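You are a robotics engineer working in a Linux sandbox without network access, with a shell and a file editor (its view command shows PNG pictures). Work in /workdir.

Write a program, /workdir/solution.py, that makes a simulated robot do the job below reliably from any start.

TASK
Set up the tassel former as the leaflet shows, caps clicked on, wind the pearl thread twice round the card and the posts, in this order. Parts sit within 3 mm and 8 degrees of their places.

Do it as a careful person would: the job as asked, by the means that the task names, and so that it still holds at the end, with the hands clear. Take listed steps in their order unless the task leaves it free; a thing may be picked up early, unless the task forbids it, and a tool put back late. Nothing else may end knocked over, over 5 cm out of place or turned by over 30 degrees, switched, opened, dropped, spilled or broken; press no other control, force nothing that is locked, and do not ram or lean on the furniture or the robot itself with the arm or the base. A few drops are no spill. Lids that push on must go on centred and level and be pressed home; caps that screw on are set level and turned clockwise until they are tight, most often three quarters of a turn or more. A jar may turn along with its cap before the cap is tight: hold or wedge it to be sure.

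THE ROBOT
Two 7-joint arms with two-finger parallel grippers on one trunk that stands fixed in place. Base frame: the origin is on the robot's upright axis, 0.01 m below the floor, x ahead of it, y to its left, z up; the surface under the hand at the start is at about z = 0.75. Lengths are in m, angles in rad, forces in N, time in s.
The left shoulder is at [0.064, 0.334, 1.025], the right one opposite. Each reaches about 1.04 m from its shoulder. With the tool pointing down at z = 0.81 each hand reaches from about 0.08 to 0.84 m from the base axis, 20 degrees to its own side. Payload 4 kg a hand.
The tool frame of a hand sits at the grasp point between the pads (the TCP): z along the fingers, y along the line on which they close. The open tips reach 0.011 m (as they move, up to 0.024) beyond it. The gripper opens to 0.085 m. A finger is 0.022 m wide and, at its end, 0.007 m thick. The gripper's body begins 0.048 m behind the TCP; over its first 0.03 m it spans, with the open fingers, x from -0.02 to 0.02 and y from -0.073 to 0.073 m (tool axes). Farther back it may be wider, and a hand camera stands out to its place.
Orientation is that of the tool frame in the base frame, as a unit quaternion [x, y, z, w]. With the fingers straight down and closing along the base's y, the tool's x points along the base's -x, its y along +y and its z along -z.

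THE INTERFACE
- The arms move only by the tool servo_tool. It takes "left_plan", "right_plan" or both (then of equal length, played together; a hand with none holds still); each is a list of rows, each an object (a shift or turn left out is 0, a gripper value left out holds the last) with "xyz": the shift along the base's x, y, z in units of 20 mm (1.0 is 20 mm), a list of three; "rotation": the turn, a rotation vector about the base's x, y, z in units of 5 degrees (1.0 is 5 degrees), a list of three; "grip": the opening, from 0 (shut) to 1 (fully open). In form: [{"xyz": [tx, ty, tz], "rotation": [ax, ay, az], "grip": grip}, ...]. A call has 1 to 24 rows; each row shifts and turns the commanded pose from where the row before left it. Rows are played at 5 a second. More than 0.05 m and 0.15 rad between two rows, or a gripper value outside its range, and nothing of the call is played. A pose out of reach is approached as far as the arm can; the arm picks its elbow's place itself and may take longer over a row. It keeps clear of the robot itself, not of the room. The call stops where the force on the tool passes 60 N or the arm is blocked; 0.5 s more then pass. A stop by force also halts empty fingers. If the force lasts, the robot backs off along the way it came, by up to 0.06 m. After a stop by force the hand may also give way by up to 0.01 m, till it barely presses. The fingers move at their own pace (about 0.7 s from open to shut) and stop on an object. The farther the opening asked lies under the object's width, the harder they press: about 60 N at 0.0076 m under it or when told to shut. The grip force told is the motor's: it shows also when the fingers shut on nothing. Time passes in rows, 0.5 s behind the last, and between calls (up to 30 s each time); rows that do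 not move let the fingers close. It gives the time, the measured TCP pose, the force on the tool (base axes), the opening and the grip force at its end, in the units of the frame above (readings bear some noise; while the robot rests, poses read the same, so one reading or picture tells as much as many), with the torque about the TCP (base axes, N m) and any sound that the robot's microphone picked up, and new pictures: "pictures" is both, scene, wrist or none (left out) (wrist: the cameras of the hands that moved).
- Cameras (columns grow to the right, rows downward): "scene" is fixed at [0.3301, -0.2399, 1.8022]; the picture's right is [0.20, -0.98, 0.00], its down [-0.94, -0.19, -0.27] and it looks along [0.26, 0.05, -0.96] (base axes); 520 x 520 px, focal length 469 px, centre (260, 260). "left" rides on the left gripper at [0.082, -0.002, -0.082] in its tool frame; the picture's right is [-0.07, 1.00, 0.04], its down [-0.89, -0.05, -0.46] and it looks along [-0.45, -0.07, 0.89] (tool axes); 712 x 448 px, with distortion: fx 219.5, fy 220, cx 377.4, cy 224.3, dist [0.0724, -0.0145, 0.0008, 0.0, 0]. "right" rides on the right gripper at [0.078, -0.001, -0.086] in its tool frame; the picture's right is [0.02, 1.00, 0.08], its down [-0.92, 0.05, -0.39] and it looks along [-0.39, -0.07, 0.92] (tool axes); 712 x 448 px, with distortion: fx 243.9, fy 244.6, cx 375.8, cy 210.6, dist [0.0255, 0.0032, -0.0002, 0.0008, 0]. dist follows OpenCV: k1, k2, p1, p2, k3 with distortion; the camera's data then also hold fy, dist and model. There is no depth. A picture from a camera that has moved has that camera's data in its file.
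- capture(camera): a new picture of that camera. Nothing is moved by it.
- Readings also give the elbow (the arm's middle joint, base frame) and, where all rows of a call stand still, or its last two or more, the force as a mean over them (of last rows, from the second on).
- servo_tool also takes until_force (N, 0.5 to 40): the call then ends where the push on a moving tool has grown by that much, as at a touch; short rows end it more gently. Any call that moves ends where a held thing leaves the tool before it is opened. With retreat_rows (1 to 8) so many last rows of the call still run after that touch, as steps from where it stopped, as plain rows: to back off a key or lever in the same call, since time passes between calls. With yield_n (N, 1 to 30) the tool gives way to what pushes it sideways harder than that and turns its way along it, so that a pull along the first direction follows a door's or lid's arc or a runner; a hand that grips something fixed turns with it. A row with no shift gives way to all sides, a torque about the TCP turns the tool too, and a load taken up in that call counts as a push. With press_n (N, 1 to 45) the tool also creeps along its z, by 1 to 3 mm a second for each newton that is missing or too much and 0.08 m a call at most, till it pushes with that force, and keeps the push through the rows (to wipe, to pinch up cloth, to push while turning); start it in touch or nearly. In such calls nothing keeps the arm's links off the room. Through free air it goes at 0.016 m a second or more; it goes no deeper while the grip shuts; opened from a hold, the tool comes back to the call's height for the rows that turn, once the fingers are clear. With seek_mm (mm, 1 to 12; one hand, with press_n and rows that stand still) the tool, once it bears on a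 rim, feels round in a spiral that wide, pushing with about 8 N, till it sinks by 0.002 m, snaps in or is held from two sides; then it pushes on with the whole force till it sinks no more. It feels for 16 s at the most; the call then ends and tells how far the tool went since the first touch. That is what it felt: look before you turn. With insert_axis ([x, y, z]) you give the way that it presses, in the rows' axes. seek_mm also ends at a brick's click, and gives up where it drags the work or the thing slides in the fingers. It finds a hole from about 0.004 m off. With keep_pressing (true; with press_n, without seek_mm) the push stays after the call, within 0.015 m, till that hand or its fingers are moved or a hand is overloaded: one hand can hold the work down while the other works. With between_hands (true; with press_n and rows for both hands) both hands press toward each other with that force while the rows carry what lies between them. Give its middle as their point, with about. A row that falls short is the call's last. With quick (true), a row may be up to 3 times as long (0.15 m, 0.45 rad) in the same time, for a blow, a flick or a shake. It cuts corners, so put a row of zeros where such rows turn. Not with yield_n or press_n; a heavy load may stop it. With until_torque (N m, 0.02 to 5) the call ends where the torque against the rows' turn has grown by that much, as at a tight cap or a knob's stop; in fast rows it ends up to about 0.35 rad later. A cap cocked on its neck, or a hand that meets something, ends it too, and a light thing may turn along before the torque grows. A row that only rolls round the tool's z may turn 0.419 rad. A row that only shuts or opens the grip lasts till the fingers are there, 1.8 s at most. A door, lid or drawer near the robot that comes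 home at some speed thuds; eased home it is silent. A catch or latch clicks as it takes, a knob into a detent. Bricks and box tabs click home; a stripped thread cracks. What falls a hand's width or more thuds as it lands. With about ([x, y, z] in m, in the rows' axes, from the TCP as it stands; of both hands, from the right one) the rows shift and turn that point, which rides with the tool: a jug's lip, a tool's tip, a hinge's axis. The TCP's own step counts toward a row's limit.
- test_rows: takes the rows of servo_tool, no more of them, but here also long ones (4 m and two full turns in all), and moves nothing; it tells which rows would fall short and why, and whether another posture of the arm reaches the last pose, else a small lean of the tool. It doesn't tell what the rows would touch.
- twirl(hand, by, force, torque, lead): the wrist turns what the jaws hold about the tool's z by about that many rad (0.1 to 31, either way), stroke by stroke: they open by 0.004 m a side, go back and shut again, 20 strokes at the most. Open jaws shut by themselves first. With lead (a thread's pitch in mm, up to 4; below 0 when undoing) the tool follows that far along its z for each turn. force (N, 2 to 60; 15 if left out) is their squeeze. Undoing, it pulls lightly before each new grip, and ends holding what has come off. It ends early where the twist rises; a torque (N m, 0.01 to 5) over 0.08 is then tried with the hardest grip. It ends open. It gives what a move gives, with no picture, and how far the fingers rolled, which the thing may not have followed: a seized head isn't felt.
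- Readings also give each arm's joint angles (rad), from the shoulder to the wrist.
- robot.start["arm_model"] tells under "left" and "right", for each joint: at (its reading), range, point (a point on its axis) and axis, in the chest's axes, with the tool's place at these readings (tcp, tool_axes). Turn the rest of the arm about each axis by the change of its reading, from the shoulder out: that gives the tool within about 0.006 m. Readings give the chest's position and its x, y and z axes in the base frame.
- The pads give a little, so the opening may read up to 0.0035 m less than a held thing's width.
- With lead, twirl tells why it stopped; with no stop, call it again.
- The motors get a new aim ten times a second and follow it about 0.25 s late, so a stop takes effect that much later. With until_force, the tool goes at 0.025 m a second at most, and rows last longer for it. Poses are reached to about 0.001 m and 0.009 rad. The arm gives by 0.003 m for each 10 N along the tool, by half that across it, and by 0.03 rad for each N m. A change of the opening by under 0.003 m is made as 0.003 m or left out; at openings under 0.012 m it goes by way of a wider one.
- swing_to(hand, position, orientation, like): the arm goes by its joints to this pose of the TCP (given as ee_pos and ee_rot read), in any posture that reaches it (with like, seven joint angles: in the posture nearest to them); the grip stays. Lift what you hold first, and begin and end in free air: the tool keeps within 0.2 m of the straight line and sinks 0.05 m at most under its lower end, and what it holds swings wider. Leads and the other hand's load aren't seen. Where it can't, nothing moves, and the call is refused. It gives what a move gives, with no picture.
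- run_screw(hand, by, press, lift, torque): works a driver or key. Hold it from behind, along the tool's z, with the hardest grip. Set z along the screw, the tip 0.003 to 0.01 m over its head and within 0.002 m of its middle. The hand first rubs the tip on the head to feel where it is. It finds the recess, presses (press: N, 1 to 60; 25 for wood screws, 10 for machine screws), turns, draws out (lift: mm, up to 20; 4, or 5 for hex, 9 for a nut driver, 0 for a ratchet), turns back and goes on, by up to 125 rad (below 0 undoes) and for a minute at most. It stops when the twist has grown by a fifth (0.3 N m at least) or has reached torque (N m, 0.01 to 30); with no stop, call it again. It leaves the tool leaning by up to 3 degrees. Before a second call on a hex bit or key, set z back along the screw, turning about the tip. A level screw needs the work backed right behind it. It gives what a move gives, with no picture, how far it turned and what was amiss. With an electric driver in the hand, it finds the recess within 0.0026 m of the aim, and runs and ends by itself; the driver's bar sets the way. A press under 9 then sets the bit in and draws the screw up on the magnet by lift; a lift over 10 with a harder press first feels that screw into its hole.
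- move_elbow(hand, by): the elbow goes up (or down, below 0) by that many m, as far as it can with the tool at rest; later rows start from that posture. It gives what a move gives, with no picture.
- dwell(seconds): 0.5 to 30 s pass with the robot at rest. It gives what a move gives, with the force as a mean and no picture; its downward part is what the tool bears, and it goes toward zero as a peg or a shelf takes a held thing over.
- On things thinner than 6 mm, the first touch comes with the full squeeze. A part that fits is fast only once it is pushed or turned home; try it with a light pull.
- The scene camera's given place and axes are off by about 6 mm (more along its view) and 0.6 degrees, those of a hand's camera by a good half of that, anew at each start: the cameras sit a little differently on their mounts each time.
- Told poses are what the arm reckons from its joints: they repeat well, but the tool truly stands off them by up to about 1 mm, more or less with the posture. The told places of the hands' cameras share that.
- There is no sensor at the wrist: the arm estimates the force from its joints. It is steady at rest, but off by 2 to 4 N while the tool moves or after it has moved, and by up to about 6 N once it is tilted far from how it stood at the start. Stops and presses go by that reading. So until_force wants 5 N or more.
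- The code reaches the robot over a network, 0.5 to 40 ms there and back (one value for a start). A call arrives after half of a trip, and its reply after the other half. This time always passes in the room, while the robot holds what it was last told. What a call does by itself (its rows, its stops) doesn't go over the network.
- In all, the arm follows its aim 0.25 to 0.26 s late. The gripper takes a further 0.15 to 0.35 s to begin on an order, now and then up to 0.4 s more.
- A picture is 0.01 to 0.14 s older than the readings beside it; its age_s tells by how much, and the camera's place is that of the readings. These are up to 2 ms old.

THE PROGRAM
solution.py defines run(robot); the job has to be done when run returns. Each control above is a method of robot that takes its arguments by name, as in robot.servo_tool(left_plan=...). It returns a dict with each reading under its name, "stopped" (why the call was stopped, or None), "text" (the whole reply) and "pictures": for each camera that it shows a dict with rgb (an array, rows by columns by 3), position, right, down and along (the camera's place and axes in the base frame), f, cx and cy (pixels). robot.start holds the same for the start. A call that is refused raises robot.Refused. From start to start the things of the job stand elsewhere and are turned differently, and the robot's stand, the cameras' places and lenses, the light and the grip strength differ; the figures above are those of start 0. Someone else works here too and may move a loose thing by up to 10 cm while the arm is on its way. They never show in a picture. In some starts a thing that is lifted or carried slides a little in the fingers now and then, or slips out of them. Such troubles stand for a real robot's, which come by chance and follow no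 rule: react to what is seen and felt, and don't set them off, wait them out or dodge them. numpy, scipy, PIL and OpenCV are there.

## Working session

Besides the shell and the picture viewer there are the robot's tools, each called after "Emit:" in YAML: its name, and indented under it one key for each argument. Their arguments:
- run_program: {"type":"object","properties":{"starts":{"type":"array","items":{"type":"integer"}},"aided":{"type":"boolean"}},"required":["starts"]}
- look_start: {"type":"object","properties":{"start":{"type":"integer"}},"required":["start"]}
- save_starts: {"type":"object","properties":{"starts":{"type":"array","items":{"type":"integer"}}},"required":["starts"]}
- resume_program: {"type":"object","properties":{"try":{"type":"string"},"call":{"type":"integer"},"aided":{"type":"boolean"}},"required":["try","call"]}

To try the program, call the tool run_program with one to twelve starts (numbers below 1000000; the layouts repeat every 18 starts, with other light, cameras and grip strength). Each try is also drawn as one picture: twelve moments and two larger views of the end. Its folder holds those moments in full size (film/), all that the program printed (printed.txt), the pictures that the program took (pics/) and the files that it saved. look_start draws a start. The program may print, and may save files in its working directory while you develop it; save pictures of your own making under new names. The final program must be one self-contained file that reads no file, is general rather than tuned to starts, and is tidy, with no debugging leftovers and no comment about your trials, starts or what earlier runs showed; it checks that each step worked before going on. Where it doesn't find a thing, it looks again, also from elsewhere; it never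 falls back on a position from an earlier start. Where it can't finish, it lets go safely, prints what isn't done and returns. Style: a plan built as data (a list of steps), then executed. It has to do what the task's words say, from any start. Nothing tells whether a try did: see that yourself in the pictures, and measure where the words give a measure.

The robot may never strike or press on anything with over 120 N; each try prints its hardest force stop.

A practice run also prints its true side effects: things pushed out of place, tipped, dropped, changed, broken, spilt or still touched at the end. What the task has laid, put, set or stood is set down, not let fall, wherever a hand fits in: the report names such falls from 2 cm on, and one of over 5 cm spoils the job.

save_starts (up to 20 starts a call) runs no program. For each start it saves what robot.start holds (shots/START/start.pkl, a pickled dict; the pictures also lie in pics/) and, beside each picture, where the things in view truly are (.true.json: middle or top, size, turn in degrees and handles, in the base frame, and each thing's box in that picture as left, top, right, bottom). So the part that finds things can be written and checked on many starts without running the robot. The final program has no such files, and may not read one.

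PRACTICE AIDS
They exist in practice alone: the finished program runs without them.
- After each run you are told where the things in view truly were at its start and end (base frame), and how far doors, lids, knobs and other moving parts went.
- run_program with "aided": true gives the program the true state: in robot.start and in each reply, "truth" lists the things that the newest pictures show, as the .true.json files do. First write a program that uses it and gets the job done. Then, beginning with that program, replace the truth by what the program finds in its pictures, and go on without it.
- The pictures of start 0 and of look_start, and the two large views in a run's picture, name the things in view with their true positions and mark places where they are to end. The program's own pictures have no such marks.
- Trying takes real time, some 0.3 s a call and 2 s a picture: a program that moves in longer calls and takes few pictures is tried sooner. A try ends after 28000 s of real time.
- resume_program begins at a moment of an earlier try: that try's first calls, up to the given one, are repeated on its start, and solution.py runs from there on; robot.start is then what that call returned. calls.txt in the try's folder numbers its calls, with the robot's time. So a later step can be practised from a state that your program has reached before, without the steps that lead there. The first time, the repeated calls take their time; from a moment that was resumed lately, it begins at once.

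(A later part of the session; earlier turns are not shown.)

```bash
cd /workdir; cat src/e_plan.py
```

```text
# ---------------------------------------------------------------- choosing a grasp

class Handling(NamedTuple):
    """How a kind of part is held and put in its place; lengths in mm."""
    widths: dict        # turn of the closing line from the part's y: (width, cost)
    grip_height: float  # of the gripped point, along the part's z
    offset: float       # how far that point may lie off the pads' middle line
    bite: tuple         # how far it lies inside the pads: at least, and at best
    lean: float         # of the fingers, at best
    seat: float = 0     # height of the part's middle over the stand's foot
    entry: float = 0    # height over the seat at which it meets what guides it
    hover: float = 0    # height over the seat at which it is lined up


def all_round(width):
    return {spin: (width, 0) for spin in range(0, 360, 15)}


HANDLING = {
    "post": Handling({0: (18, 0), 180: (18, 0), 90: (14, 0.8), 270: (14, 0.8)}, 39, 8, (2, 12), 30, 72, 20, 40),
    "collar": Handling({0: (37.2, 0), 180: (37.2, 0), 90: (33.2, 1), 270: (33.2, 1)}, 0, 4, (-2, 3), 33, 42, 92, 106),
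    "card": Handling({90: (2, 0), 270: (2, 0)}, 36, 0, (11, 11), 22, 88, 80, 92),
    "cap": Handling(all_round(24), -2.5, 8, (2.4, 6), 18, 137, 9, 16),
    "bead": Handling(all_round(18), 0, 7, (2.5, 5), 20),
}
ROUND = ("cap", "bead")
TWO_SIDED = ("collar", "card")


class Grasp(NamedTuple):
    cost: float
    arm: Arm
    pick: np.ndarray        # the tool pose that takes the part
    width: float
    opening: float
    spin: float             # turn of the closing line from the part's y
    end_lean: float         # the lean at which the part lies as wanted
    put: np.ndarray = None  # the tool pose that sets it down
    short: float = 0        # the last bit of the way, which it slides by itself where the fingers do not fit


def seat_pose(bench, kind, side):
    return bench.stand @ frame(np.array([0, side * SOCKET_Y, HANDLING[kind].seat]) * bench.k)


def take_pose(bench, part, point, axes, width, end_lean, drop):
    """The tool pose with these axes that holds the point deepest while the fingertips clear the
    surface, here and (but for the drop allowed) where it is set down; and that depth in mm."""
    handling = HANDLING[part.kind]
    bites = lattice(span(handling.offset, 1), [0], np.arange(handling.bite[0], handling.bite[1] + 0.1, 0.4))
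    tips = (bites * [-1, 0, 1] * MM)[:, None] + lattice([-0.0105, 0.0105], span(width / 2 + 0.008, width / 2 + 0.008)[::2], [0])
    here = point + tips @ axes.T
    spare = (4 if part.kind == "bead" else 1.2 + 2.5 * (part.misses % 2) * (part.kind == "collar")) * MM
    end_axes = attitude(0, end_lean)
    underside = ((carry(part.pose, part.shape.skin) - point) @ axes @ end_axes[2]).min()
    fine = ((here[..., 2] > bench.floor(here, 2.5) + spare) & (tips @ end_axes[2] > underside - drop)).all(1)
    depth = np.minimum(bites[:, 2], 12 - np.abs(bites[:, 0]) * 1.15)
    best = np.where(fine, depth - 0.1 * np.abs(bites[:, 0]), -np.inf).argmax()
    if not fine[best] or depth[best] < handling.bite[0]:
        return None, 0
    return frame(point - axes @ (bites[best] * [1, 0, -1] * MM + tip_reach(width) * Z), axes), depth[best]


def crowding(bench, arm, poses, gap, but):
    """A cost for how near the gripper comes to other things (inf where it would touch them)."""
    room = clearance(poses, arm.boxes(gap), bench.obstacles(but))
    above = clearance(poses, arm.boxes(gap), bench.ground(2.5))
    return np.where((room > 0.0015) & (above > -0.0005), (0.003 / np.maximum(room, 0.001)) ** 1.5, np.inf)


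def grasps(bench, arm, part, tilt, drop):
    """The best ways to take the part such that it can be set down with its axis at this tilt."""
    handling, axes, found = HANDLING[part.kind], part.pose[:3, :3], []
    if part.kind == "bead":
        axes = turn(Z, bearing(axes[:, 2]))[:3, :3]
    elif part.kind == "cap":
        level = unit(np.cross(Z + 1e-4 * X, axes[:, 2]))
        axes = np.c_[np.cross(level, axes[:, 2]), level, axes[:, 2]]
    chance = np.random.default_rng(part.misses)
    lowered = range(0, 90, 20) if part.kind == "post" and not part.upright else [0]
    for (spin, (width, cost)), lower in itertools.product(handling.widths.items(), lowered):
        line, width = axes @ turn(Z, spin)[:3, 1], width * bench.k
        point = carry(part.pose, (handling.grip_height - lower) * bench.k * Z)
        if abs(line[2]) > 0.55:
            continue
        cost += lower / 60 + 2 * line[2] ** 2 + 2 * np.sin(spin * DEG) ** 2 * (part.kind == "bead")
        for lean in range(-25, 76, 5):
            tool = attitude(bearing(line) - 90, lean, np.arcsin(line[2]) / DEG)
            axis = axes[:, 2] @ tool
            upright = np.arctan2(axis[0], -axis[2]) / DEG
            end_lean = wrap(upright + tilt - 20, 180 if part.kind in TWO_SIDED else 360) + 20
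            if not -50 < end_lean < 80:
                continue
            pick, depth = take_pose(bench, part, point, tool, width, end_lean, drop)
            if pick is not None:
                total = (cost + abs(end_lean - handling.lean) / 35 + ((lean - 25) / 60) ** 2
                         + (handling.bite[1] - depth) / (1 + np.ptp(handling.bite))
                         + 0.3 * min(part.misses, 3) * chance.random())
                found += [Grasp(total + dearer, arm, pick, width, width + more, spin, end_lean)
                          for more, dearer in ((0.014, 0), (0.007, 0.5))]
    if not found:
        return []
    picks, openings = np.array([grasp.pick for grasp in found]), np.array([grasp.opening for grasp in found])
    costs = np.array([grasp.cost for grasp in found]) + arm.strain(picks) / 2 + arm.strain(raised(picks, 0.05)) / 2
    for opening in np.unique(openings[np.isfinite(costs)]):
        chosen = (openings == opening) & np.isfinite(costs)
        costs[chosen] += crowding(bench, arm, picks[chosen], opening, part)
    return [found[i]._replace(cost=costs[i]) for i in np.argsort(costs)[:24] if np.isfinite(costs[i])]


def with_put(bench, part, grasp, places, headings, hover):
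    """The grasp with the best of the tool poses that bring the part's middle to one of the places."""
    arm, hold = grasp.arm, inv(grasp.pick) @ part.pose
    puts = np.array([frame(place - axes @ hold[:3, 3], axes) for place in places
                     for axes in attitude(np.asarray(headings), grasp.end_lean)])
    over = arm.eased(raised(puts, hover), hold, part)
    costs = (arm.strain(puts) + arm.strain(over)) / 2 + 30 * norm((over - puts)[:, :3, 2], axis=1)
    costs += norm(puts[:, :3, 3] - part.place, axis=1)
    chosen = np.argsort(costs)[:30]
    costs = costs[chosen] + crowding(bench, arm, raised(puts[chosen], 0.002), grasp.width + 0.006, part)
    return grasp._replace(cost=grasp.cost + costs.min(), put=puts[chosen[costs.argmin()]])


def cheapest(options):
    best = min(options, key=first, default=None)
    return best if best is not None and np.isfinite(best.cost) else None


def plan_to_seat(bench, arms, part, side):
    """A grasp with which the part can go straight to its seat, or None."""
    seat, hover = seat_pose(bench, part.kind, side), HANDLING[part.kind].hover * bench.k
    choices = [grasp._replace(cost=grasp.cost + 0.25 * arm.side) for arm in arms
               for grasp in grasps(bench, arm, part, 0, -0.0005) if part.kind == "post" or 0 <= grasp.end_lean < 61]
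    for short in (0, 0.005, 0.01, 0.015) if part.kind == "card" else (0,):
        options = []
        for grasp in choices:
            turns = np.arange(0, 360, 15) if part.kind in ROUND else np.array([0, 180]) + grasp.spin
            options.append(with_put(bench, part, grasp._replace(short=short), [seat[:3, 3] + short * Z],
                                    bearing(seat[:3, 0]) + turns, hover + 0.003 - short))
        if cheapest(options):
            return cheapest(options)
    return None


def plan_to_spot(bench, arms, part):
    """A grasp with which the part can be set down at a free spot: upright, or else on its side."""
    if part.kind == "card":
        return None
    spots, options = bench.free_spots(part), []
    may_lie = part.pose[2, 2] < {"cap": -0.2, "post": 0.9}.get(part.kind, -2)
    for arm, tilt in itertools.product(arms, (0, 90, -90) if may_lie else (0,)):
        for grasp in grasps(bench, arm, part, tilt, 0.002)[:12]:
            turned = attitude(0, grasp.end_lean) @ grasp.pick[:3, :3].T @ part.pose[:3, :3]
            height, headings = -(part.shape.skin @ turned[2]).min(), np.arange(0, 360, 20)
            if tilt and part.kind == "post":
                headings = 80 - bearing(turned[:, 2]) + span(40, 20)
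            grasp = grasp._replace(cost=grasp.cost + (3.2 if tilt else 1.2))
            options.append(with_put(bench, part, grasp, spots + height * Z, headings, 0.05))
    return cheapest(options)


def winding_way(start, end):
    """Evenly spaced bearings and places, in the stand's frame, on a rounded loop about the former."""
    bearings = np.linspace(start, end, 1000)
    ahead, left = np.cos(bearings * DEG), np.sin(bearings * DEG)
    radius = ((ahead / np.where(ahead > 0, 0.078, 0.04)) ** 4 + (left / 0.105) ** 4) ** -0.25
    places = np.c_[radius * ahead, radius * left, np.full(len(radius), 0.108)]
    walked = np.r_[0, np.cumsum(norm(np.diff(places, axis=0), axis=1))]
    chosen = np.r_[np.searchsorted(walked, np.arange(0, walked[-1], 0.012)), -1]
    return bearings[chosen], places[chosen]
```

```bash
cd /workdir; cat src/f_job.py
```

```text
# ---------------------------------------------------------------- the job

# Where the board may be looked for from: the camera's place, heading and lean.
OUTLOOKS = [((0.55, -0.17, 1.15), 0, 26), ((0.5, -0.42, 1.15), 0, 30), ((0.55, 0.08, 1.13), 25, 32)]
# Views of the board, with the camera's place in the board's frame. The first has bare table behind the fingers.
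TOUR = {
    "right": [((-0.15, -0.1, 0.29), 0, 38), ((-0.08, 0.14, 0.29), -15, 30), ((-0.03, 0.02, 0.29), 80, 25),
              ((-0.03, -0.28, 0.3), 65, 32), ((-0.06, -0.17, 0.3), 0, 34), ((0, -0.04, 0.28), 0, 28)],
    "left": [((-0.15, 0.17, 0.29), 0, 38), ((-0.03, 0.17, 0.29), -75, 42), ((-0.02, 0.3, 0.3), -10, 36),
             ((-0.02, 0.48, 0.33), 0, 36)],
}
FRONT_VIEWS = [(-0.9, 0.45), (-0.9, -0.45)]
# Sideways tries, in mm, when a part meets the rim of its guide.
FEELERS = [(0, 0), (0, 1.1), (0, -1.1), (1.3, 0), (-1.3, 0), (1.1, 1.3), (-1.1, -1.3), (1.1, -1.3), (-1.1, 1.3),
           (0, 2.3), (0, -2.3), (0, 3.5), (0, -3.5), (2.5, 0), (-2.5, 0)]
# Bearings of the bead from the stand, counted on through the turns. The thread comes from the left and
# behind; it has made two full turns when it runs on in that direction, to the right and a little forward.
WINDING_START, WINDING_END = 90, -90 - 2 * 360


class Job:
    def __init__(self, robot):
        reading = dict(robot.start)
        self.arms = self.right, self.left = Arm(robot, reading, "right"), Arm(robot, reading, "left")
        self.right.other, self.left.other = self.left, self.right
        self.bench = self.lost_at = self.stuck = None
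        self.clicked, self.wound = set(), WINDING_START

    # ------------------------------------------------------------ moving

    @staticmethod
    def rest_pose(arm):
        return frame([0.47, arm.side * 0.4 - 0.06, 0.99], attitude(0, 22))

    def is_parked(self, *arms):
        return all(norm(arm.pose - self.rest_pose(arm)) < 0.05 for arm in arms or self.arms)

    def park(self, *arms):
        for arm in arms or self.arms:
            if not self.is_parked(arm):
                self.travel(arm, self.rest_pose(arm), FULLY_OPEN)

    def travel(self, arm, goal, gap=None, step=0.035):
        """Go up, across and down to the goal, as low and as straight as the things in the way allow."""
        if arm.twisted and not arm.part:
            arm.go(raised(arm.pose, WORK_HEIGHT + 0.25 - arm.pose[2, 3]), 0.02)
            arm.swing(self.rest_pose(arm))
        start, carried = arm.pose, arm.boxes() + arm.boxes(gap)
        if arm.part:
            carried = arm.boxes() + arm.part.shape.placed(arm.hold)
        obstacles = self.bench.obstacles(arm.part) + arm.other.placed()
        aside = np.cross(Z, (goal - start)[:3, 3])
        levels = self.bench.table + np.arange(0.05, 0.33, 0.015)
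        drawbacks = levels + (norm(aside) > 0.15 and not arm.part) * (levels < self.bench.table + 0.15)
        ends = []
        for pose in (start, goal):
            above = np.array([pose] + [raised(pose, max(level - pose[2, 3], 0)) for level in levels])
            ends.append(above[np.isfinite(arm.strain(arm.eased(above[1:]), 0.04)).cumprod().cumsum()])
        routes = []
        for i, detour in sorted(itertools.product(range(len(levels)), span(0.12, 0.04)),
                                key=lambda choice: drawbacks[choice[0]] + 0.8 * abs(choice[1])):
            up, over = ends[0][i], ends[1][i]
            middle = (up + over)[:3, 3] / 2 + detour * unit(aside)
            middle[2] = max(middle[2], levels[i])
            via = frame(middle, attitude(*(arm.angles(up) + arm.angles(over)) / 2))
            way = arm.eased(np.array([up] + arm.between(up, via, 0.012) + arm.between(via, over, 0.012)))
            if np.isfinite(arm.strain(way, 0.06)).all():
                routes.append((min(clearance(way, carried, obstacles).min(),
                                   clearance(way, carried, self.bench.ground()).min() - 0.012), up, via, over))
                if routes[-1][0] > 0.013:
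                    break
        room, up, via, over = max(routes, key=lambda route: round(route[0], 3), default=(0, None, None, None))
        if room < 0.002:
            stash("noway", arm=arm.name, goal=goal, gap=gap)  #DEV
            raise Trouble(f"there is no free way for the {arm.name} hand")
        slow = min(step, 0.02)
        legs = [(up, slow), (up, 1), (via, step), (over, step), (over, 1), (goal, slow)]
        if gap and gap > arm.gap + 0.004 and norm(up - start) > 0.004:
            arm.move([legs.pop(0)])
        arm.move(legs, gap)

    def look_from(self, arm, choices, keep_free=()):
        """A picture from the best of the choices (drawback, camera's place, heading, lean), or None."""
        poses = np.array([arm.aimed(*choice[1:]) for choice in choices])
        room = clearance(poses, arm.boxes(FULLY_OPEN),
                         [*self.bench.obstacles(), *self.bench.ground(), *arm.other.placed(), *keep_free])
        costs = np.where(room > 0.025, [choice[0] for choice in choices] + arm.strain(poses, -0.05), np.inf)
        if not np.isfinite(costs.min()):
            return None
        self.travel(arm, poses[costs.argmin()], FULLY_OPEN)
        return arm.look()

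    def look_round(self, place, height, directions):
        """Pictures of a place from above it, each from a slope (ahead, left) as the nearer arm sees it."""
        arm = self.left if place[1] > 0.1 else self.right
        self.park(arm.other)
        straight, views = bearing(place - arm.shoulder), []
        for ahead, left in directions:
            choices = [(3 * abs(back) + 10 * more + abs(swerve) / 60,
                        place + (height + more) * carry(turn(Z, straight + swerve), [ahead - back, left, 1]),
                        straight + swerve, 15 - 0.7 * np.arctan(ahead - back) / DEG)
                       for back in (-0.4, -0.2, 0, 0.2, 0.4, 0.7) for more in (0, 0.03, 0.06, 0.1, 0.14)
                       for swerve in span(45, 15)]
            views.append(self.look_from(arm, choices))
        if not any(views):
            raise Trouble("the hand cannot get its camera there")
        return [view for view in views if view]

    def watch(self, arm, descent):
        """Bring the hand's camera to where it sees the stand and the other hand's part from the side."""
        stand, holder, choices = self.bench.stand, arm.other, []
        skin, gripper = carry(holder.pose @ holder.hold, holder.part.shape.skin), holder.placed()
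        top = max(skin[:, 2].mean() - stand[2, 3] + 0.025, 0.165)
        for distance, height, lean, turned in lattice(np.arange(0.18, 0.4, 0.03), np.arange(0.17, 0.35, 0.02),
                                                      (50, 56, 62, 68, 74), range(10, 101, 10)):
            direction = bearing(stand[:3, 0]) - arm.side * turned
            heading, eye = np.clip(direction, -50, 50), stand[:3, 3] + carry(turn(Z, direction), [-distance, 0, height])
            top_in_sight = height - distance * np.cos((direction - heading) * DEG) * np.tan((76 - lean) * DEG)
            if top < top_in_sight < top + 0.045 and abs(direction - heading) < 36:
                aslant = abs(wrap(direction - bearing(holder.pose[:3, 1]), 180))
                drawback = aslant / 15 if holder.part.kind == "card" else abs(aslant - 28) / 35
                drawback += 8 * (distance + height) + (lean - 50) / 60 + 0.3 / (0.05 + in_sight(eye, skin, gripper))
                choices.append((drawback, eye, heading, lean))
        view = self.look_from(arm, choices, holder.placed(raised(holder.pose, -descent - 0.01)))
        if view is None:
            raise Trouble("there is no place to watch the stand from")
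        note("watch", carry(inv(stand) @ arm.pose, arm.eye), arm.angles(arm.pose), in_sight(carry(arm.pose, arm.eye), skin, gripper))  #DEV
        return view

    # ------------------------------------------------------------ looking

    def tour(self, arm, finger_views=None):
        views = []
        for eye, heading, lean in TOUR[arm.name]:
            view = self.look_from(arm, [(30 * abs(back), carry(self.bench.board, eye) - back * X, heading,
                                         lean + 150 * back) for back in span(0.12, 0.03)])
            if view and finger_views == []:
                arm.grip(0.02)
                finger_views += [copy.copy(view), arm.look()]
            views += [view] if view else []
        return views

    def survey(self):
        """Find the board, the stand, the leaflet and the parts, and learn the cameras' errors."""
        for arm in (self.left, self.right):
            arm.swing(self.rest_pose(arm))
        for eye, heading, lean in OUTLOOKS:
            self.right.go(self.right.aimed(eye, heading, lean), 0.04)
            outlook = self.right.look()
            bench = self.bench = Bench.discover(outlook)
            if bench:
                break
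        else:
            raise Trouble("the board with the stand is not to be seen")
        fingers = []
        views = [outlook] + self.tour(self.right, fingers)
        bench.calibrate(views, fingers, known=False)
        bench.find_leaflet(views)
        stash("survey", views)  #DEV
        note("stand", versus("stand", bench.stand), "scale", bench.scale, self.right.camera.mount[:3, 3] / MM)  #DEV
        # The card shows only its edge from up here: its holder counts as filled until it is looked at closely.
        bench.parts.append(Part("card", bench.shapes["card"], raised(bench.holders()[2][0], 32 * bench.k)))
        for kind in ("post", "post", "cap", "cap", "collar", "collar"):
            part = bench.search(views, kind, bench.board[:3, 3], 0.42, POSTURES[kind][:1])
            note("survey", kind, bench.last[:5], part and versus(kind, part.pose))  #DEV
            bench.parts += [part] if part else []
        self.park(self.right)
        fingers = []
        views = self.tour(self.left, fingers)
        seen_by_left = copy.copy(bench)
        seen_by_left.calibrate(views, fingers, known=True)
        self.left.correct((bench.board - seen_by_left.board)[:3, 3])
        note("offset", self.left.offset / MM)  #DEV
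        bead = bench.search(views, "bead", carry(bench.board, [0.1, 0.42, 0]), 0.4, POSTURES["bead"])
        note("survey bead", bench.last[:5], bead and versus("bead", bead.pose))  #DEV
        bench.parts += [bead] if bead else []
        self.park(self.left)

    def hunt(self, kind):
        """Look for a part that is not where it was: near where it went missing, then everywhere."""
        bench = self.bench

        def looks():
            if self.lost_at is not None:
                place, self.lost_at = np.r_[self.lost_at[:2], bench.table], None
                yield self.look_round(place, 0.31, [(-0.35, 0.35), (-0.35, -0.35), (0.05, 0)]), place, 0.25
            for arm in self.arms:
                self.park(arm.other)
                yield self.tour(arm), carry(bench.board, [0, 0.2 * arm.side + 0.1, 0]), 0.5

        for views, middle, reach in looks():
            stash("hunt " + kind, views, middle=middle, reach=reach)  #DEV
            part = bench.search(views, kind, middle, reach, POSTURES[kind])
            note("hunt", kind, bench.last[:6], part and versus(kind, part.pose))  #DEV
            if part:
                bench.parts.append(part)
                return

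    def inspect(self, part):
        """Look closely at how a part lies now."""
        bench = self.bench
        directions = [(-0.4, 0.55), (-0.4, -0.55)] + [(0.5, 0)] * (part.kind in ("cap", "card"))
        for _ in range(3):
            views = self.look_round(part.place, 0.17, directions)
            stash("inspect " + part.kind, views, part)  #DEV
            bench.parts.remove(part)
            bench.prepare(views, part.kind)
            postures = [posture for posture in POSTURES[part.kind]
                        if part.kind == "cap" or abs(abs(posture[0][2, 2]) - abs(part.pose[2, 2])) < 0.75]
            merit, pose = bench.fit(views, part.shape, part.place, postures or POSTURES[part.kind])
            note("inspect", part.kind, bench.last, versus(part.kind, pose))  #DEV
            if merit < SURE:
                other = bench.search(views, part.kind, part.place, 0.14, POSTURES[part.kind])
                note(" search", bench.last[:5], other and versus(part.kind, other.pose))  #DEV
                if other and (other.merit > merit + 0.1 or merit < FOUND):
                    merit, pose = other.merit, other.pose
            show("inspect", views[:2], part.shape, pose)  #DEV
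            if merit < FOUND:
                self.lost_at = part.place
                raise Trouble(f"the {part.kind} is not where it was")
            skin, moved = carry(pose, part.shape.skin), norm(pose[:3, 3] - part.place)
            sunk = min(bench.floor(skin).min(), bench.board[2, 3]) - skin[:, 2].min()
            part.merit, part.pose = merit, raised(pose, max(sunk, 0))
            bench.parts.append(part)
            if moved < 0.025:
                break
        return views

    def register(self, views):
        """Find the stand anew in the first picture, and bring the other pictures in line with it."""
        bench, main = self.bench, views[0]
        mounted = [(part.shape, inv(bench.stand) @ part.pose) for part in bench.parts
                   if part.seat is not None and part.kind == "post"]
        others = [box for part in bench.parts if part.seat is None or part.kind != "post" for box in part.boxes]
        for view in views:
            view.expect("green", others + bench.leaflet)

        def state(x):
            return nudged(bench.stand, [*x[:3], 0, 0, x[3]]), nudged(bench.board, [*x[4:6], x[2], 0, 0, x[6]])

        def sightings(view, pose, stand, board):
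            things = [(bench.shapes["stand"], stand), (bench.shapes["board"], board)]
            things += [(shape, stand @ local) for shape, local in mounted]
            return [(view, shape, inv(pose) @ where) for shape, where in things]

        stand, board = state(settle(lambda x: sightings(main, main.pose, *state(x)),
                                    [0.003, 0.003, 0.0001, 0.02, 0.003, 0.003, 0.01], (6, 4, 2.5, 1.5)))
        note(" register", versus("stand", stand), [support([v], bench.shapes["stand"], stand[None])[0] for v in views])  #DEV
        if support(views, bench.shapes["stand"], stand[None])[0] < FOUND:
            merit, top, _ = max((find_rectangle(view, stand[:3, 3] + 0.012 * Z, 0.12, (0.05, 0.07), span(60, 2),
                                                [bench.scale], 0.002) for view in views), key=first)
            if merit > FOUND:
                bench.put_stand(raised(top, -0.012))
            raise Trouble("the stand is not where it was")
        bench.board = board
        bench.put_stand(stand)
        for view in views[1:]:
            shift = settle(lambda x: sightings(view, nudged(view.pose, x), stand, board),
                           spread(1, 1, 1, 0.15, 0.15, 0.15))
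< truncated lines 262-297 >
...)  #DEV
        if support([close], part.shape, part.pose[None])[0] < -0.15:
            raise Trouble(f"the {part.kind} is no longer under the hand")
        goal = part.pose @ inv(hold)
        if arm.go(goal, 0.005, until_force=7):
            if arm.pose[2, 3] - goal[2, 3] > 0.002:
                raise Trouble(f"the fingers met something on their way to the {part.kind}")
            arm.go(raised(arm.pose, 0.0007))
        arm.grip(grasp.width - 0.004)
        note(" gap", arm.gap / MM, grasp.width / MM, (arm.pose - goal)[:3, 3] / MM)  #DEV
        if not max(0.4 * grasp.width, grasp.width - 0.003) < arm.gap < grasp.width + 0.0022:
            arm.grip(grasp.opening)
            raise Trouble(f"the fingers did not get the {part.kind} properly")
        arm.part, arm.width, arm.origin, arm.hold = part, grasp.width, part.pose, inv(arm.pose) @ part.pose
        arm.hold[1, 3] = 0
        arm.go(raised(arm.pose, 0.03), 0.01)

    def release(self, arm, rise):
        part, arm.part = arm.part, None
        part.pose = arm.pose @ arm.hold
        arm.grip(max(arm.gap + 0.007, 0.012))
        arm.move([(raised(arm.pose, 0.02), 0.008), (raised(arm.pose, rise), 0.02)])

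    def set_down(self, arm, put):
        self.travel(arm, raised(put, 0.03), step=0.012 if arm.part.kind == "bead" else 0.03)
        arm.move([(raised(put, 0.006), 0.005), (raised(put, -0.003), 0.0015)], until_force=5)
        self.release(arm, 0.06)

    def fetch(self, kind, plan):
        """Take a part by the grasp that plan(part) gives; where that is awkward, first lay the part anew."""
        bench = self.bench
        for laid in range(6):
            if self.stuck:
                (part, views), self.stuck = self.stuck, None
            else:
                if all(part.misses > 1 and part.merit < SURE for part in bench.loose(kind)):
                    self.hunt(kind)
                if not bench.loose(kind):
                    raise Trouble(f"no loose {kind} is to be seen")
                part = min(bench.loose(kind), key=lambda part: part.misses + getattr(plan(part), "cost", 9))
                views = self.inspect(part)
            stash("plan " + kind, views, part)  #DEV
            grasp = direct = plan(part)
            if not direct or not (laid or part.upright):
                grasp = cheapest(filter(None, [direct, plan_to_spot(bench, self.arms, part)]))
            if grasp is None:
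                part.misses += 1
                raise Trouble(f"the fingers cannot get at the {kind}")
            note(" plan", grasp is direct, grasp.arm.name, grasp.cost, grasp.arm.angles(grasp.pick), grasp.end_lean, grasp.opening / MM, grasp.short)  #DEV
            self.pick(part, grasp, views)
            if grasp is direct:
                return grasp
            self.set_down(grasp.arm, grasp.put)
            part.misses = 0
        raise Trouble(f"the {kind} does not come to lie as needed")

    def recover(self):
        """After a trouble: put back what is still held, and get both hands up."""
        for arm in self.arms:
            with contextlib.suppress(Trouble):
                if arm.holding and arm.part.kind != "bead":
                    back = arm.origin @ inv(arm.hold)
                    self.travel(arm, raised(back, 0.03))
                    if arm.part.kind in ("post", "card") and arm.origin[2, 2] > 0.9:
                        self.lower(arm, back, FEELERS, 0.018)
            with contextlib.suppress(Trouble):
                if arm.holding:
                    arm.go(raised(arm.pose, self.bench.table - arm.pose[2, 3]), 0.002, until_force=5)
                    self.release(arm, 0.06)
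            with contextlib.suppress(Trouble):
                if arm.part:
                    self.bench.parts.remove(arm.part)
                    self.lost_at, arm.part = arm.pose[:3, 3], None
                if arm.pose[2, 3] < WORK_HEIGHT + 0.12:
                    arm.go(raised(arm.pose, 0.05), 0.015)

    # ------------------------------------------------------------ building

    def seat_goal(self, arm, side):
        """The tool pose at which the held part is in its seat."""
        part = arm.part
        seat, now = seat_pose(self.bench, part.kind, side), arm.pose @ arm.hold
        if part.kind in ROUND:
            level = Rotation.align_vectors(Z, now[:3, 2])[0].as_matrix()
            return frame(seat[:3, 3], level @ now[:3, :3]) @ inv(arm.hold)
        alike = [seat @ turn(axis, 180) for axis in (0 * Z, X, Y, Z)]
        return min(alike, key=lambda pose: norm(pose[:3, :3] - now[:3, :3])) @ inv(arm.hold)

    def line_up(self, arm, side, side_view=None):
        """Hold the part over its seat, by what both cameras see; gives the tool pose at the seat."""
        hover = HANDLING[arm.part.kind].hover * self.bench.k
        for _ in range(4):
            self.measure_hold(arm, [arm.look(), side_view or arm.other.look()])
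            goal, side_view = self.seat_goal(arm, side), None
            over, skin = arm.eased(raised(goal, hover)[None])[0], carry(arm.hold, arm.part.shape.skin)
            if norm(carry(over, skin) - carry(arm.pose, skin), axis=1).max() < 0.003:
                break
            arm.go(over, 0.005)
        return goal

    def lower(self, arm, goal, feelers, entry, short=0):
        """Lower the held part along its guide, feeling for the way in. Tells whether it got there."""
        legs = [(entry - 0.008, 0.002), (short + 0.004, 0.005), (short or -0.003, 0.002)]
        for shift in feelers:
            aim = frame(self.bench.stand[:3, :2] @ shift * MM) @ goal
            arm.go(raised(aim, entry + 0.003), 0.003)
            for force in (6, 10, 15):
                left = arm.pose[2, 3] - goal[2, 3]
                arm.move([(raised(aim, left), 1)] + [(raised(aim, height), step) for height, step in legs
                                                     if height < left], until_force=force)
                left = arm.pose[2, 3] - goal[2, 3]
                note(" lower", shift, force, "left", left / MM, "entry", entry / MM, (arm.pose - aim)[:2, 3] / MM, arm.read("ft_force"))  #DEV
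                if left < short + 0.0045:
                    return True
                if left > entry - 0.005:
                    break
            arm.go(raised(arm.pose, max(entry + 0.007 - left, 0.003)), 0.005)
        return False

    def press(self, arm, top):
        """Press on a cap from above with the shut fingertips, till it is heard to click."""
        axes, lean = arm.pose[:3, :3], arm.angles(arm.pose)[1]
        touch = frame(top - axes @ [-min(0.6 * lean, 7.5) * MM, 0, tip_reach(0)], axes)
        arm.grip(0)
        for depth in (0.018, 0.028, 0.04):
            arm.go(raised(touch, 0.008), 0.008)
            arm.go(raised(touch, -depth), 0.003, until_force=40)
            note(" press", arm.clicked, (arm.pose - touch)[:3, 3] / MM, arm.read("ft_force"), str(arm.reading["stopped"])[:20])  #DEV
            arm.go(raised(arm.pose, depth + 0.008), 0.008)
            if arm.clicked:
                break

    def mount(self, kind, side):
        """Bring a part of this kind to its seat."""
        bench = self.bench
        grasp = self.fetch(kind, lambda part: plan_to_seat(bench, self.arms, part, side))
        arm, hover, entry = grasp.arm, HANDLING[kind].hover * bench.k, HANDLING[kind].entry * bench.k
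        self.travel(arm, raised(grasp.put, hover - grasp.short), step=0.03)
        side_view, arm.clicked = self.watch(arm.other, hover), False
        for feelers in (FEELERS[:1], FEELERS[:5], FEELERS):
            if self.lower(arm, self.line_up(arm, side, side_view), feelers, entry, grasp.short):
                break
            arm.go(raised(self.seat_goal(arm, side), hover), 0.005)
            side_view = None
        else:
            raise Trouble(f"the {kind} does not go into its place")
        arm.part.seat = side
        self.release(arm, max(bench.stand[2, 3] + 0.185 - arm.pose[2, 3], 0.03))
        if kind == "cap" and not arm.clicked:
            self.press(arm, carry(seat_pose(bench, kind, side), 10 * bench.k * Z))
        if kind == "cap" and arm.clicked:
            self.clicked.add(side)

    def is_seated(self, kind, side):
        """Look whether a part of this kind is in the seat; note one that is stuck on the way there."""
        bench = self.bench
        put = [part for part in bench.parts if (part.kind, part.seat) == (kind, side)]
        part = Part(kind, bench.shapes[kind], seat_pose(bench, kind, side))
        bench.parts.append(part)
        try:
            views = self.look_round(part.place, 0.14, FRONT_VIEWS)
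            bench.parts = [other for other in bench.parts if other not in put]
            stash("seated " + kind, views, part, side=side)  #DEV
            self.register(views)
        finally:
            bench.parts.remove(part)
        bench.prepare(views, kind)
        seat, doubt = seat_pose(bench, kind, side), spread(0.8, 0.8, 0.8, 1, 1, 1)
        heights = np.arange(0, HANDLING[kind].entry + 3, 1.5) * bench.k
        poses = np.array([raised(seat, height) for height in heights])
        part.pose = refine(views, part.shape, climb(views, part.shape, poses, doubt, unlikely=0.12 * (heights > 0)), doubt)
        note(" SEATED", kind, versus(kind, part.pose), (part.pose - seat)[:3, 3] / MM, support(views, part.shape, part.pose[None]))  #DEV
        show("seated", views, part.shape, part.pose)  #DEV
        merit, high = support(views, part.shape, part.pose[None])[0], part.pose[2, 3] - seat[2, 3] > 0.003
        there = merit > 0.25
        if kind == "card":
            there, high = (high and merit > SURE, True) if bench.gap_is_open(views) else (merit > 0.2, False)
            note(" gap", bench.last)  #DEV
        if not there:
            self.lost_at = part.place if put else self.lost_at
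            return False
        bench.parts.append(part)
        if high or kind == "cap" and side not in self.clicked:
            self.stuck = part, views
            return False
        part.pose, part.seat = seat, side
        return True

    # ------------------------------------------------------------ winding

    def bead_bearing(self, bead):
        return self.wound + wrap(bearing(carry(inv(self.bench.stand), bead.place)) - self.wound)

    def bead_is_round(self):
        return any(self.bead_bearing(bead) < WINDING_END + 20 for bead in self.bench.loose("bead"))

    def wind(self):
        """Lead the bead clockwise round the former at the card's height, and lay it down beside it."""
        bench, arm = self.bench, self.right
        if self.bead_is_round():
            return
        grasp = self.fetch("bead", lambda bead: cheapest(grasps(bench, arm, bead, 0, 0)))
        bead, axes = arm.part, attitude(bearing(bench.stand[:3, 0]), 25)
        self.wound = self.bead_bearing(bead)
        bearings, places = winding_way(self.wound, min(self.wound - 1, WINDING_END))
        self.travel(arm, frame(carry(bench.stand, places[0]) - axes @ arm.hold[:3, 3], axes), step=0.012)
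        if abs(wrap(self.wound)) > 50:  # from behind the former, the gripper hides the stand
            self.register([arm.look()])
        poses = [frame(place - axes @ arm.hold[:3, 3], axes) for place in carry(bench.stand, places)]
        for start in range(1, len(poses), 12):
            self.wound = bearings[start:start + 12].mean()
            arm.move([(pose, 0.02) for pose in poses[start:start + 12]])
            note(" wind", self.wound, arm.gap / MM, arm.read("ft_force"))  #DEV
        self.wound = bearings[-1]
        for end in (104, 112, 120, 128):
            onward = frame(bench.stand[:3, 3], bench.board[:3, :3]) @ turn(Z, -end)
            spots = carry(onward, lattice([0.092, 0.1, 0.108], [0], [8.6 * bench.k]))
            laid = with_put(bench, bead, grasp._replace(cost=0, end_lean=38), spots, range(-15, 46, 15), 0.05)
            if laid.cost < 1.3:
                break
        note(" lay", end, laid.cost, (inv(bench.stand) @ laid.put)[:3, 3], arm.angles(laid.put))  #DEV
        self.set_down(arm, laid.put)

    def is_wound(self):
        """Look whether the bead lies beyond the second turn, the thread crosses the card and the caps are on."""
        bench = self.bench
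        if not self.bead_is_round():
            return False
        self.inspect(bench.loose("bead")[0])
        views = self.look_round(carry(bench.stand, 0.065 * Z), 0.14, FRONT_VIEWS)
        tops = self.look_round(carry(bench.stand, 0.13 * Z), 0.14, FRONT_VIEWS[:1])
        stash("wound", views + tops)  #DEV
        self.register(views + tops)
        show("wound", views + tops, bench.shapes["stand"], bench.stand, lift=0.05)  #DEV
        caps = []
        for cap in (part for part in bench.parts if part.kind == "cap" and part.seat is not None):
            bench.prepare(tops, "cap", cap)
            pose = climb(tops, cap.shape, cap.pose[None], spread(1, 1, 1, 1, 1, 1))
            caps.append(support(tops, cap.shape, pose[None])[0])
        note(" WOUND", self.bead_bearing(bench.loose("bead")[0]), caps, bench.strands(views), bench.last)  #DEV
        return self.bead_is_round() and bench.strands(views) > 0 and min(caps) > FOUND


class Step(NamedTuple):
    aim: str
    do: Callable
    check: Callable
    arguments: tuple = ()


PLAN = [
    Step("find the things", Job.survey, Job.is_parked),
    Step("right post in its socket", Job.mount, Job.is_seated, ("post", -1)),
    Step("left post in its socket", Job.mount, Job.is_seated, ("post", 1)),
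    Step("collar on the right post", Job.mount, Job.is_seated, ("collar", -1)),
    Step("collar on the left post", Job.mount, Job.is_seated, ("collar", 1)),
    Step("card in the grooves", Job.mount, Job.is_seated, ("card", 0)),
    Step("cap clicked on the right post", Job.mount, Job.is_seated, ("cap", -1)),
    Step("cap clicked on the left post", Job.mount, Job.is_seated, ("cap", 1)),
    Step("thread wound twice round the finished former", Job.wind, Job.is_wound),
    Step("hands clear", Job.park, Job.is_parked),
]
TRIES = 6


def attempt(job, step, action, times=1):
    """Run one of a step's actions; after each trouble, make things safe. Gives its result, or None."""
    for _ in range(times):
        try:
            return action(job, *step.arguments)
        except (Trouble, ValueError) as trouble:
            print(f"{step.aim}: {trouble}")
            job.recover()
    return None


def run(robot):
    job = Job(robot)
    for number, step in enumerate(PLAN):
        note("==", step.aim); stash("step %d" % number)  #DEV
        for _ in range(TRIES):
            attempt(job, step, step.do)
            if attempt(job, step, step.check, times=3):
                break
        else:
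            if job.bench:
                attempt(job, PLAN[-1], Job.park)
            print("Not done:", "; ".join(step.aim for step in PLAN[number:-1]))
            return
    print("The former is set up and the thread is wound twice round it.")
```

```bash
cd /workdir; sed -n 258,300p src/f_job.py; cat dev/off.py; cat dev/t26.py; cat dev/t18.py
```

```text
        bench.put_stand(stand)
        for view in views[1:]:
            shift = settle(lambda x: sightings(view, nudged(view.pose, x), stand, board),
                           spread(1, 1, 1, 0.15, 0.15, 0.15))
            view.told = nudged(view.pose, shift) @ inv(view.camera.mount)

    def measure_hold(self, arm, views):
        """See how the held part sits in the fingers."""
        part = arm.part
        part.pose = arm.pose @ arm.hold
        stash("held " + part.kind, views, part)  #DEV
        self.register(views)
        self.bench.prepare(views, part.kind, part)
        axes = arm.pose[:3, :3]
        grip = arm.pose @ frame((tip_reach(arm.gap) - 0.008) * Z)
        slides = lattice(span(6, 2), [0], span(6, 3), [0], span(12, 2 if part.kind in ("post", "card") else 6), [0])
        if part.kind == "cap":
            slides = slides[slides[:, 4] == 0]
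        poses = nudged(grip, slides * spread(1, 1, 1, 1, 1, 1), axes) @ inv(grip) @ part.pose
        doubt = spread(1.2, 0.3, 1.2, 0.3, 1.5, 0.3)
        unlikely = 0.09 * np.tanh(norm(slides * [1, 1, 1, 0, 0.5, 0], axis=1) / 6)
        part.pose = refine(views, part.shape, climb(views, part.shape, poses, doubt, axes, unlikely), doubt, axes)
        note(" held", (inv(arm.pose) @ part.pose - arm.hold)[:3, 3] / MM, Rotation.from_matrix((inv(arm.pose) @ part.pose @ inv(arm.hold))[:3, :3]).as_rotvec() / DEG, versus(part.kind, part.pose), [support([view], part.shape, part.pose[None])[0] for view in views])  #DEV
        show("held", views, part.shape, part.pose)  #DEV
        arm.hold = inv(arm.pose) @ part.pose

    # ------------------------------------------------------------ taking and setting down

    def pick(self, part, grasp, views):
        arm = grasp.arm
        part.misses += 1
        self.park(arm.other)
        self.travel(arm, raised(grasp.pick, 0.04), grasp.opening)
        close = arm.look()
        self.bench.prepare([close], part.kind, part)
        hold = inv(grasp.pick) @ part.pose
        level = spread(0.7, 0.7, 0.01, 0.01, 0.01, 0.01 if part.kind in ROUND else 1)
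        part.pose = refine([close] + views[-1:], part.shape, part.pose, level)
        note(" over", versus(part.kind, part.pose), support([close], part.shape, part.pose[None]))  #DEV
        show("over", [close], part.shape, part.pose)  #DEV
        if support([close], part.shape, part.pose[None])[0] < -0.15:
            raise Trouble(f"the {part.kind} is no longer under the hand")
        goal = part.pose @ inv(hold)
# offline helpers
import sys,pickle,glob,time
SRC=sorted(glob.glob('/workdir/src/[a-z]_*.py'))
exec(compile(''.join(open(f).read() for f in SRC),'all','exec'))
np.set_printoptions(precision=2,suppress=True,linewidth=200)
def load(run):
    L=pickle.load(open(f'/workdir/runs/{run}/log.pkl','rb')); return L
def mkview(d,cams):
    c=cams.get(d['cam']) or cams.setdefault(d['cam'],Camera(d))
    if d['cam']=='scene': v=View(c,d)
    else:
        T=frame(d['p'],d['R']); v=View(c,d,[(T@p,h) for p,h in gripper_boxes(d['gap'],carry(inv(T),d['position']))],T,d['gap'])
    v.d=d; return v
def true(d,name): return [t for t in d['truth'] if name in t['name'] and 'centre' in t]
def tpose(t,foot=False):
    p=np.array(t['centre'],float)
    if foot: p[2]=t['foot_top_z'][0]
    return frame(p)@turn(Z,wrap(t['yaw']-90,180))
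def draw(v,items,centre=None,hw=None,N=320,mask=False,gamma=0.7):
    im=(255*(np.clip(v.rgb-BLACK,0,255)/255.)**gamma).astype(np.uint8)
    if mask: im[cv2.resize(v.depth,im.shape[1::-1],interpolation=0)<8,2]=160
    if centre is None: k=1;o=np.zeros(2)
    else:
        c=carry(inv(v.pose),centre); r=hw*v.camera.focal[0]/max(c[2],0.02); k=N/2/r; o=v.camera.project(c)[0]-r
        im=cv2.warpAffine(im,np.array([[k,0,-o[0]*k],[0,k,-o[1]*k]]),(N,N),flags=cv2.INTER_CUBIC)
    im=np.ascontiguousarray(im)
    for sh,T in items:
        px,n,l=outline(v,sh,(inv(v.pose)@T)[None])
        for (a,b),w in zip((px[0]-o)*k,l[0]):
            if w>0: cv2.line(im,tuple(((a*.8+b*.2)*16).astype(int)),tuple(((a*.2+b*.8)*16).astype(int)),(0,255,255),1,cv2.LINE_AA,4)
    return im
def sheet(ims,c,out='/workdir/v/a.png'):
    ims=list(ims)+[ims[0]*0]*(-len(ims)%c)
    cv2.imwrite(out,np.vstack([np.hstack(ims[i:i+c]) for i in range(0,len(ims),c)])[...,::-1])
def label(im,s): cv2.putText(im,s,(2,12),0,0.42,(255,255,0)); return im
RUNS=['008_start%d'%i for i in (0,1,4,5,6,7,8,68)]
def setup(run):
    """cameras calibrated from the true places"""
    L=load(run);cams={}
    V=[mkview(d,cams) for d in L if d['tag']=='calib']; d=V[4].d
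    tb=true(d,'board')[0]; s=tb['size'][0]/0.48; S=tpose(true(d,'stand')[0],True); B=tpose(tb); B[2,3]=S[2,3]
    sh=make_shapes(s); PAD=pad_shape()
    F=[mkview(x,cams) for x in [d for d in L if d['tag']=='calib'][:1]+[d for d in L if d['tag']=='fingers'][2:]]
    for v in V: v.expect(None)
    for FF,re in (([],(8,6,4,3,2)),(F,(6,4,3,2,1.5))):
        parts=lambda x:(nudged(cams['right'].mount,x[:6]),nudged(B,[x[6],x[7],x[8],0,0,x[9]]),nudged(S,[x[10],x[11],x[8],0,0,x[12]]))
        def layout(x):
            m,b,st=parts(x); k=np.diag([1+x[13]]*3+[1])
            return [(v,sh[n],inv(v.told@m)@T@k) for v in V for n,T in (('board',b),('stand',st))]+[(v,PAD,inv(v.told@m)@v.tool@np.diag([1,k,1,1])@frame([0,v.gap/2,tip_reach(v.gap)])) for v in FF for k in (1,-1)]
        x=settle(layout,[.004]*3+[.007]*3+[.01,.01,.01,.03,.01,.01,.03,.02],re)
        cams['right'].mount,B,S=parts(x)
    info=(cams['right'].mount[:3,3]*1000,(S-tpose(true(d,'stand')[0],True))[:3,3]*1000,round(x[13]*100,2))
    return L,cams,s,sh,B,S,info
def bench_of(run):
    L=load(run);cams={}
    sv=mkview([d for d in L if d['tag']=='survey'][1],cams)
    b=Bench.discover(sv)
    V=[sv]+[mkview(d,cams) for d in L if d['tag']=='calib']
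    F=[mkview(x,cams) for x in [d for d in L if d['tag']=='calib'][:1]+[d for d in L if d['tag']=='fingers'][2:]]
    b.calibrate(V,F,False); b.lf=b.find_leaflet(V[:6])
    return L,cams,b,V
def err(part,tr):
    key=dict(post='grooved',card='lamin').get(part.kind,part.kind)
    ts=[t for t in tr if key in t['name'] and 'centre' in t]
    if not ts: return 'no truth'
    t=min(ts,key=lambda t:norm(part.place-t['centre']))
    return f"{(part.place+(part.kind=="post")*.0043*part.pose[:3,2]-t["centre"])*1000} yaw {wrap(bearing(part.pose[:3,1])-t['yaw'],180):.1f} tilt {angle(part.pose[:3,2],Z):.0f}/{t['tilt']}"
import os
def rdir(run): return '/workdir/runs/%s_start%s'%tuple(run.split('_'))
_NAMES = dict(post='grooved post', collar='post collar', card='laminate former card', cap='red post cap', bead='teal end bead', reel='reel holder', stand='winding stand', board='maroon winding board')
def pic(run,R,n,c): return sorted(glob.glob('%s/pics/*_%s.png'%(rdir(run),c)),key=lambda f:int(f.split('/')[-1].split('_')[0]))[sum(c in x[2]['pictures'] for x in R[:n])]
def reply(run,R,n):
    r=dict(R[n][2]); r['pictures']={c:dict(p,rgb=cv2.imread(pic(run,R,n,c))[...,::-1].copy()) for c,p in r['pictures'].items()}; return r
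class Fake:
    class Refused(Exception): pass
    class End(BaseException): pass
    def __init__(s,run,stop=9999):
        s.run,s.n,s.stop=run,0,stop; s.R=pickle.load(open(rdir(run)+'/rec.pkl','rb')); s.start=reply(run,s.R,0)
    def __getattr__(s,name):
        def f(**kw):
            s.n+=1
            if s.n>s.stop or s.R[s.n][0]!=name: raise s.End((s.n,name))
            return reply(s.run,s.R,s.n)
        return f
def note(*a,**k): pass
show=stash=versus=note
def stashes(run,tag='',lo=0,hi=9999):
    fk=Fake(run); job=Job(fk)
    for s in pickle.load(open(rdir(run)+'/stash.pkl','rb')):
        if tag not in s['tag'] or not lo<=s['n']<=hi: continue
        b=job.bench=Bench(s['bench']['board'],s['bench']['stand'],s['bench']['scale']); vars(b).update(s['bench']); vars(job).update(s['job'])
        for d in s['parts']:
            p=Part(d['kind'],b.shapes[d['kind']],d['pose']); vars(p).update(d); b.parts.append(p)
        for n in range(s['n']+1): job.right.reading.update({k:v for k,v in fk.R[n][2].items() if k!='pictures'})
        for a in job.arms:
            d=s['arms'][a.name]; vars(a.camera).update(d['cam']); a.hold,a.width=d['hold'],d['width']; a.part=None if d['part'] is None else b.parts[d['part']]
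        V=[]
        for d in s['views']:
            v=View(getattr(job,d['name']).camera,reply(run,fk.R,d['n'])['pictures'][d['name']],d['robot_boxes'],d['tool'],d['gap']); v.told=d['told']; v.n=d['n']; V.append(v)
        yield s,job,V,None if s['part'] is None else b.parts[s['part']]
def vs(s,kind,pose):
    n,ts=s['truth'][_NAMES[kind]]; p=pose[:3,3]+(kind=='post')*0.0043*pose[:3,2]; t=min(ts,key=lambda t:norm(p-t['centre'])); c=np.array(t['centre'])
    if kind in('stand','reel'): c[2]=t['foot_top_z'][0]
    return np.r_[(p-c)*1000,wrap(bearing(pose[:3,1])-t['yaw'],180)*(kind not in('cap','bead','reel')),angle(pose[:3,2],Z),t['tilt']]
# Monte Carlo: fallen posts near the holders
from off import *
rng=np.random.default_rng(1)
for run in sys.argv[1:]:
  for s,job,V,part in list(stashes(run,'plan post'))[:2]:
    b=job.bench; c=[0,0,0,0]; home=part.place.copy(); bad=[]
    while sum(c)<14:
        p=home+(b.stand[:3,3]-home)*rng.random()**2; be=rng.uniform(0,360); p=p+np.r_[np.cos(be*DEG),np.sin(be*DEG),0]*rng.uniform(0,.08)+np.r_[rng.normal(size=2)*.015,0]
        part.pose=b.rested(part.shape,(frame(p)@turn(Z,be)@turn(Y,90)@turn(Z,90*(rng.random()<.3)))[None])[0]
        if clearance(part.pose[None],part.shape.boxes,[x for q in b.parts if q is not part for x in q.boxes]+b.leaflet)[0]<0: continue
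        g=plan_to_seat(b,job.arms,part,1); k=0
        if not g:
            g=plan_to_spot(b,job.arms,part); k=3 if not g else 1 if (g.put@inv(g.pick)@part.pose)[2,2]>.9 else 2
        c[k]+=1
        if k==3: bad.append(np.r_[carry(inv(b.board),part.place)/b.k,be,angle(part.pose[:3,2],Z)].astype(int).tolist())
    print(run,c,bad,flush=True)
from off import *
ims=[]
for run in sys.argv[2:]:
  for s,job,V,part in stashes(run,'plan '+sys.argv[1]):
    b=job.bench
    if part.pose[2,2]>.95: continue
    print(run,s['n'],part.place,'tilt %.0f to %.0f'%(angle(part.pose[:3,2],Z),bearing(part.pose[:3,2])),carry(inv(b.stand),part.place)*1000,part.pose[2,:3],vs(s,part.kind,part.pose))
    g=plan_to_seat(b,job.arms,part,1); print(' seat',g and (g.cost,g.arm.name,g.arm.angles(g.pick),g.end_lean))
    if not g:
        g=plan_to_spot(b,job.arms,part); print(' spot',g and (g.cost,g.arm.name,g.arm.angles(g.pick),g.end_lean,g.arm.angles(g.put)), [len(grasps(b,a,part,0,.002)) for a in job.arms])
    ims.append(label(draw(V[0],[(part.shape,part.pose)],part.place,.13,330),f'{run} {s["n"]}'))
sheet(ims[:12],4)
```

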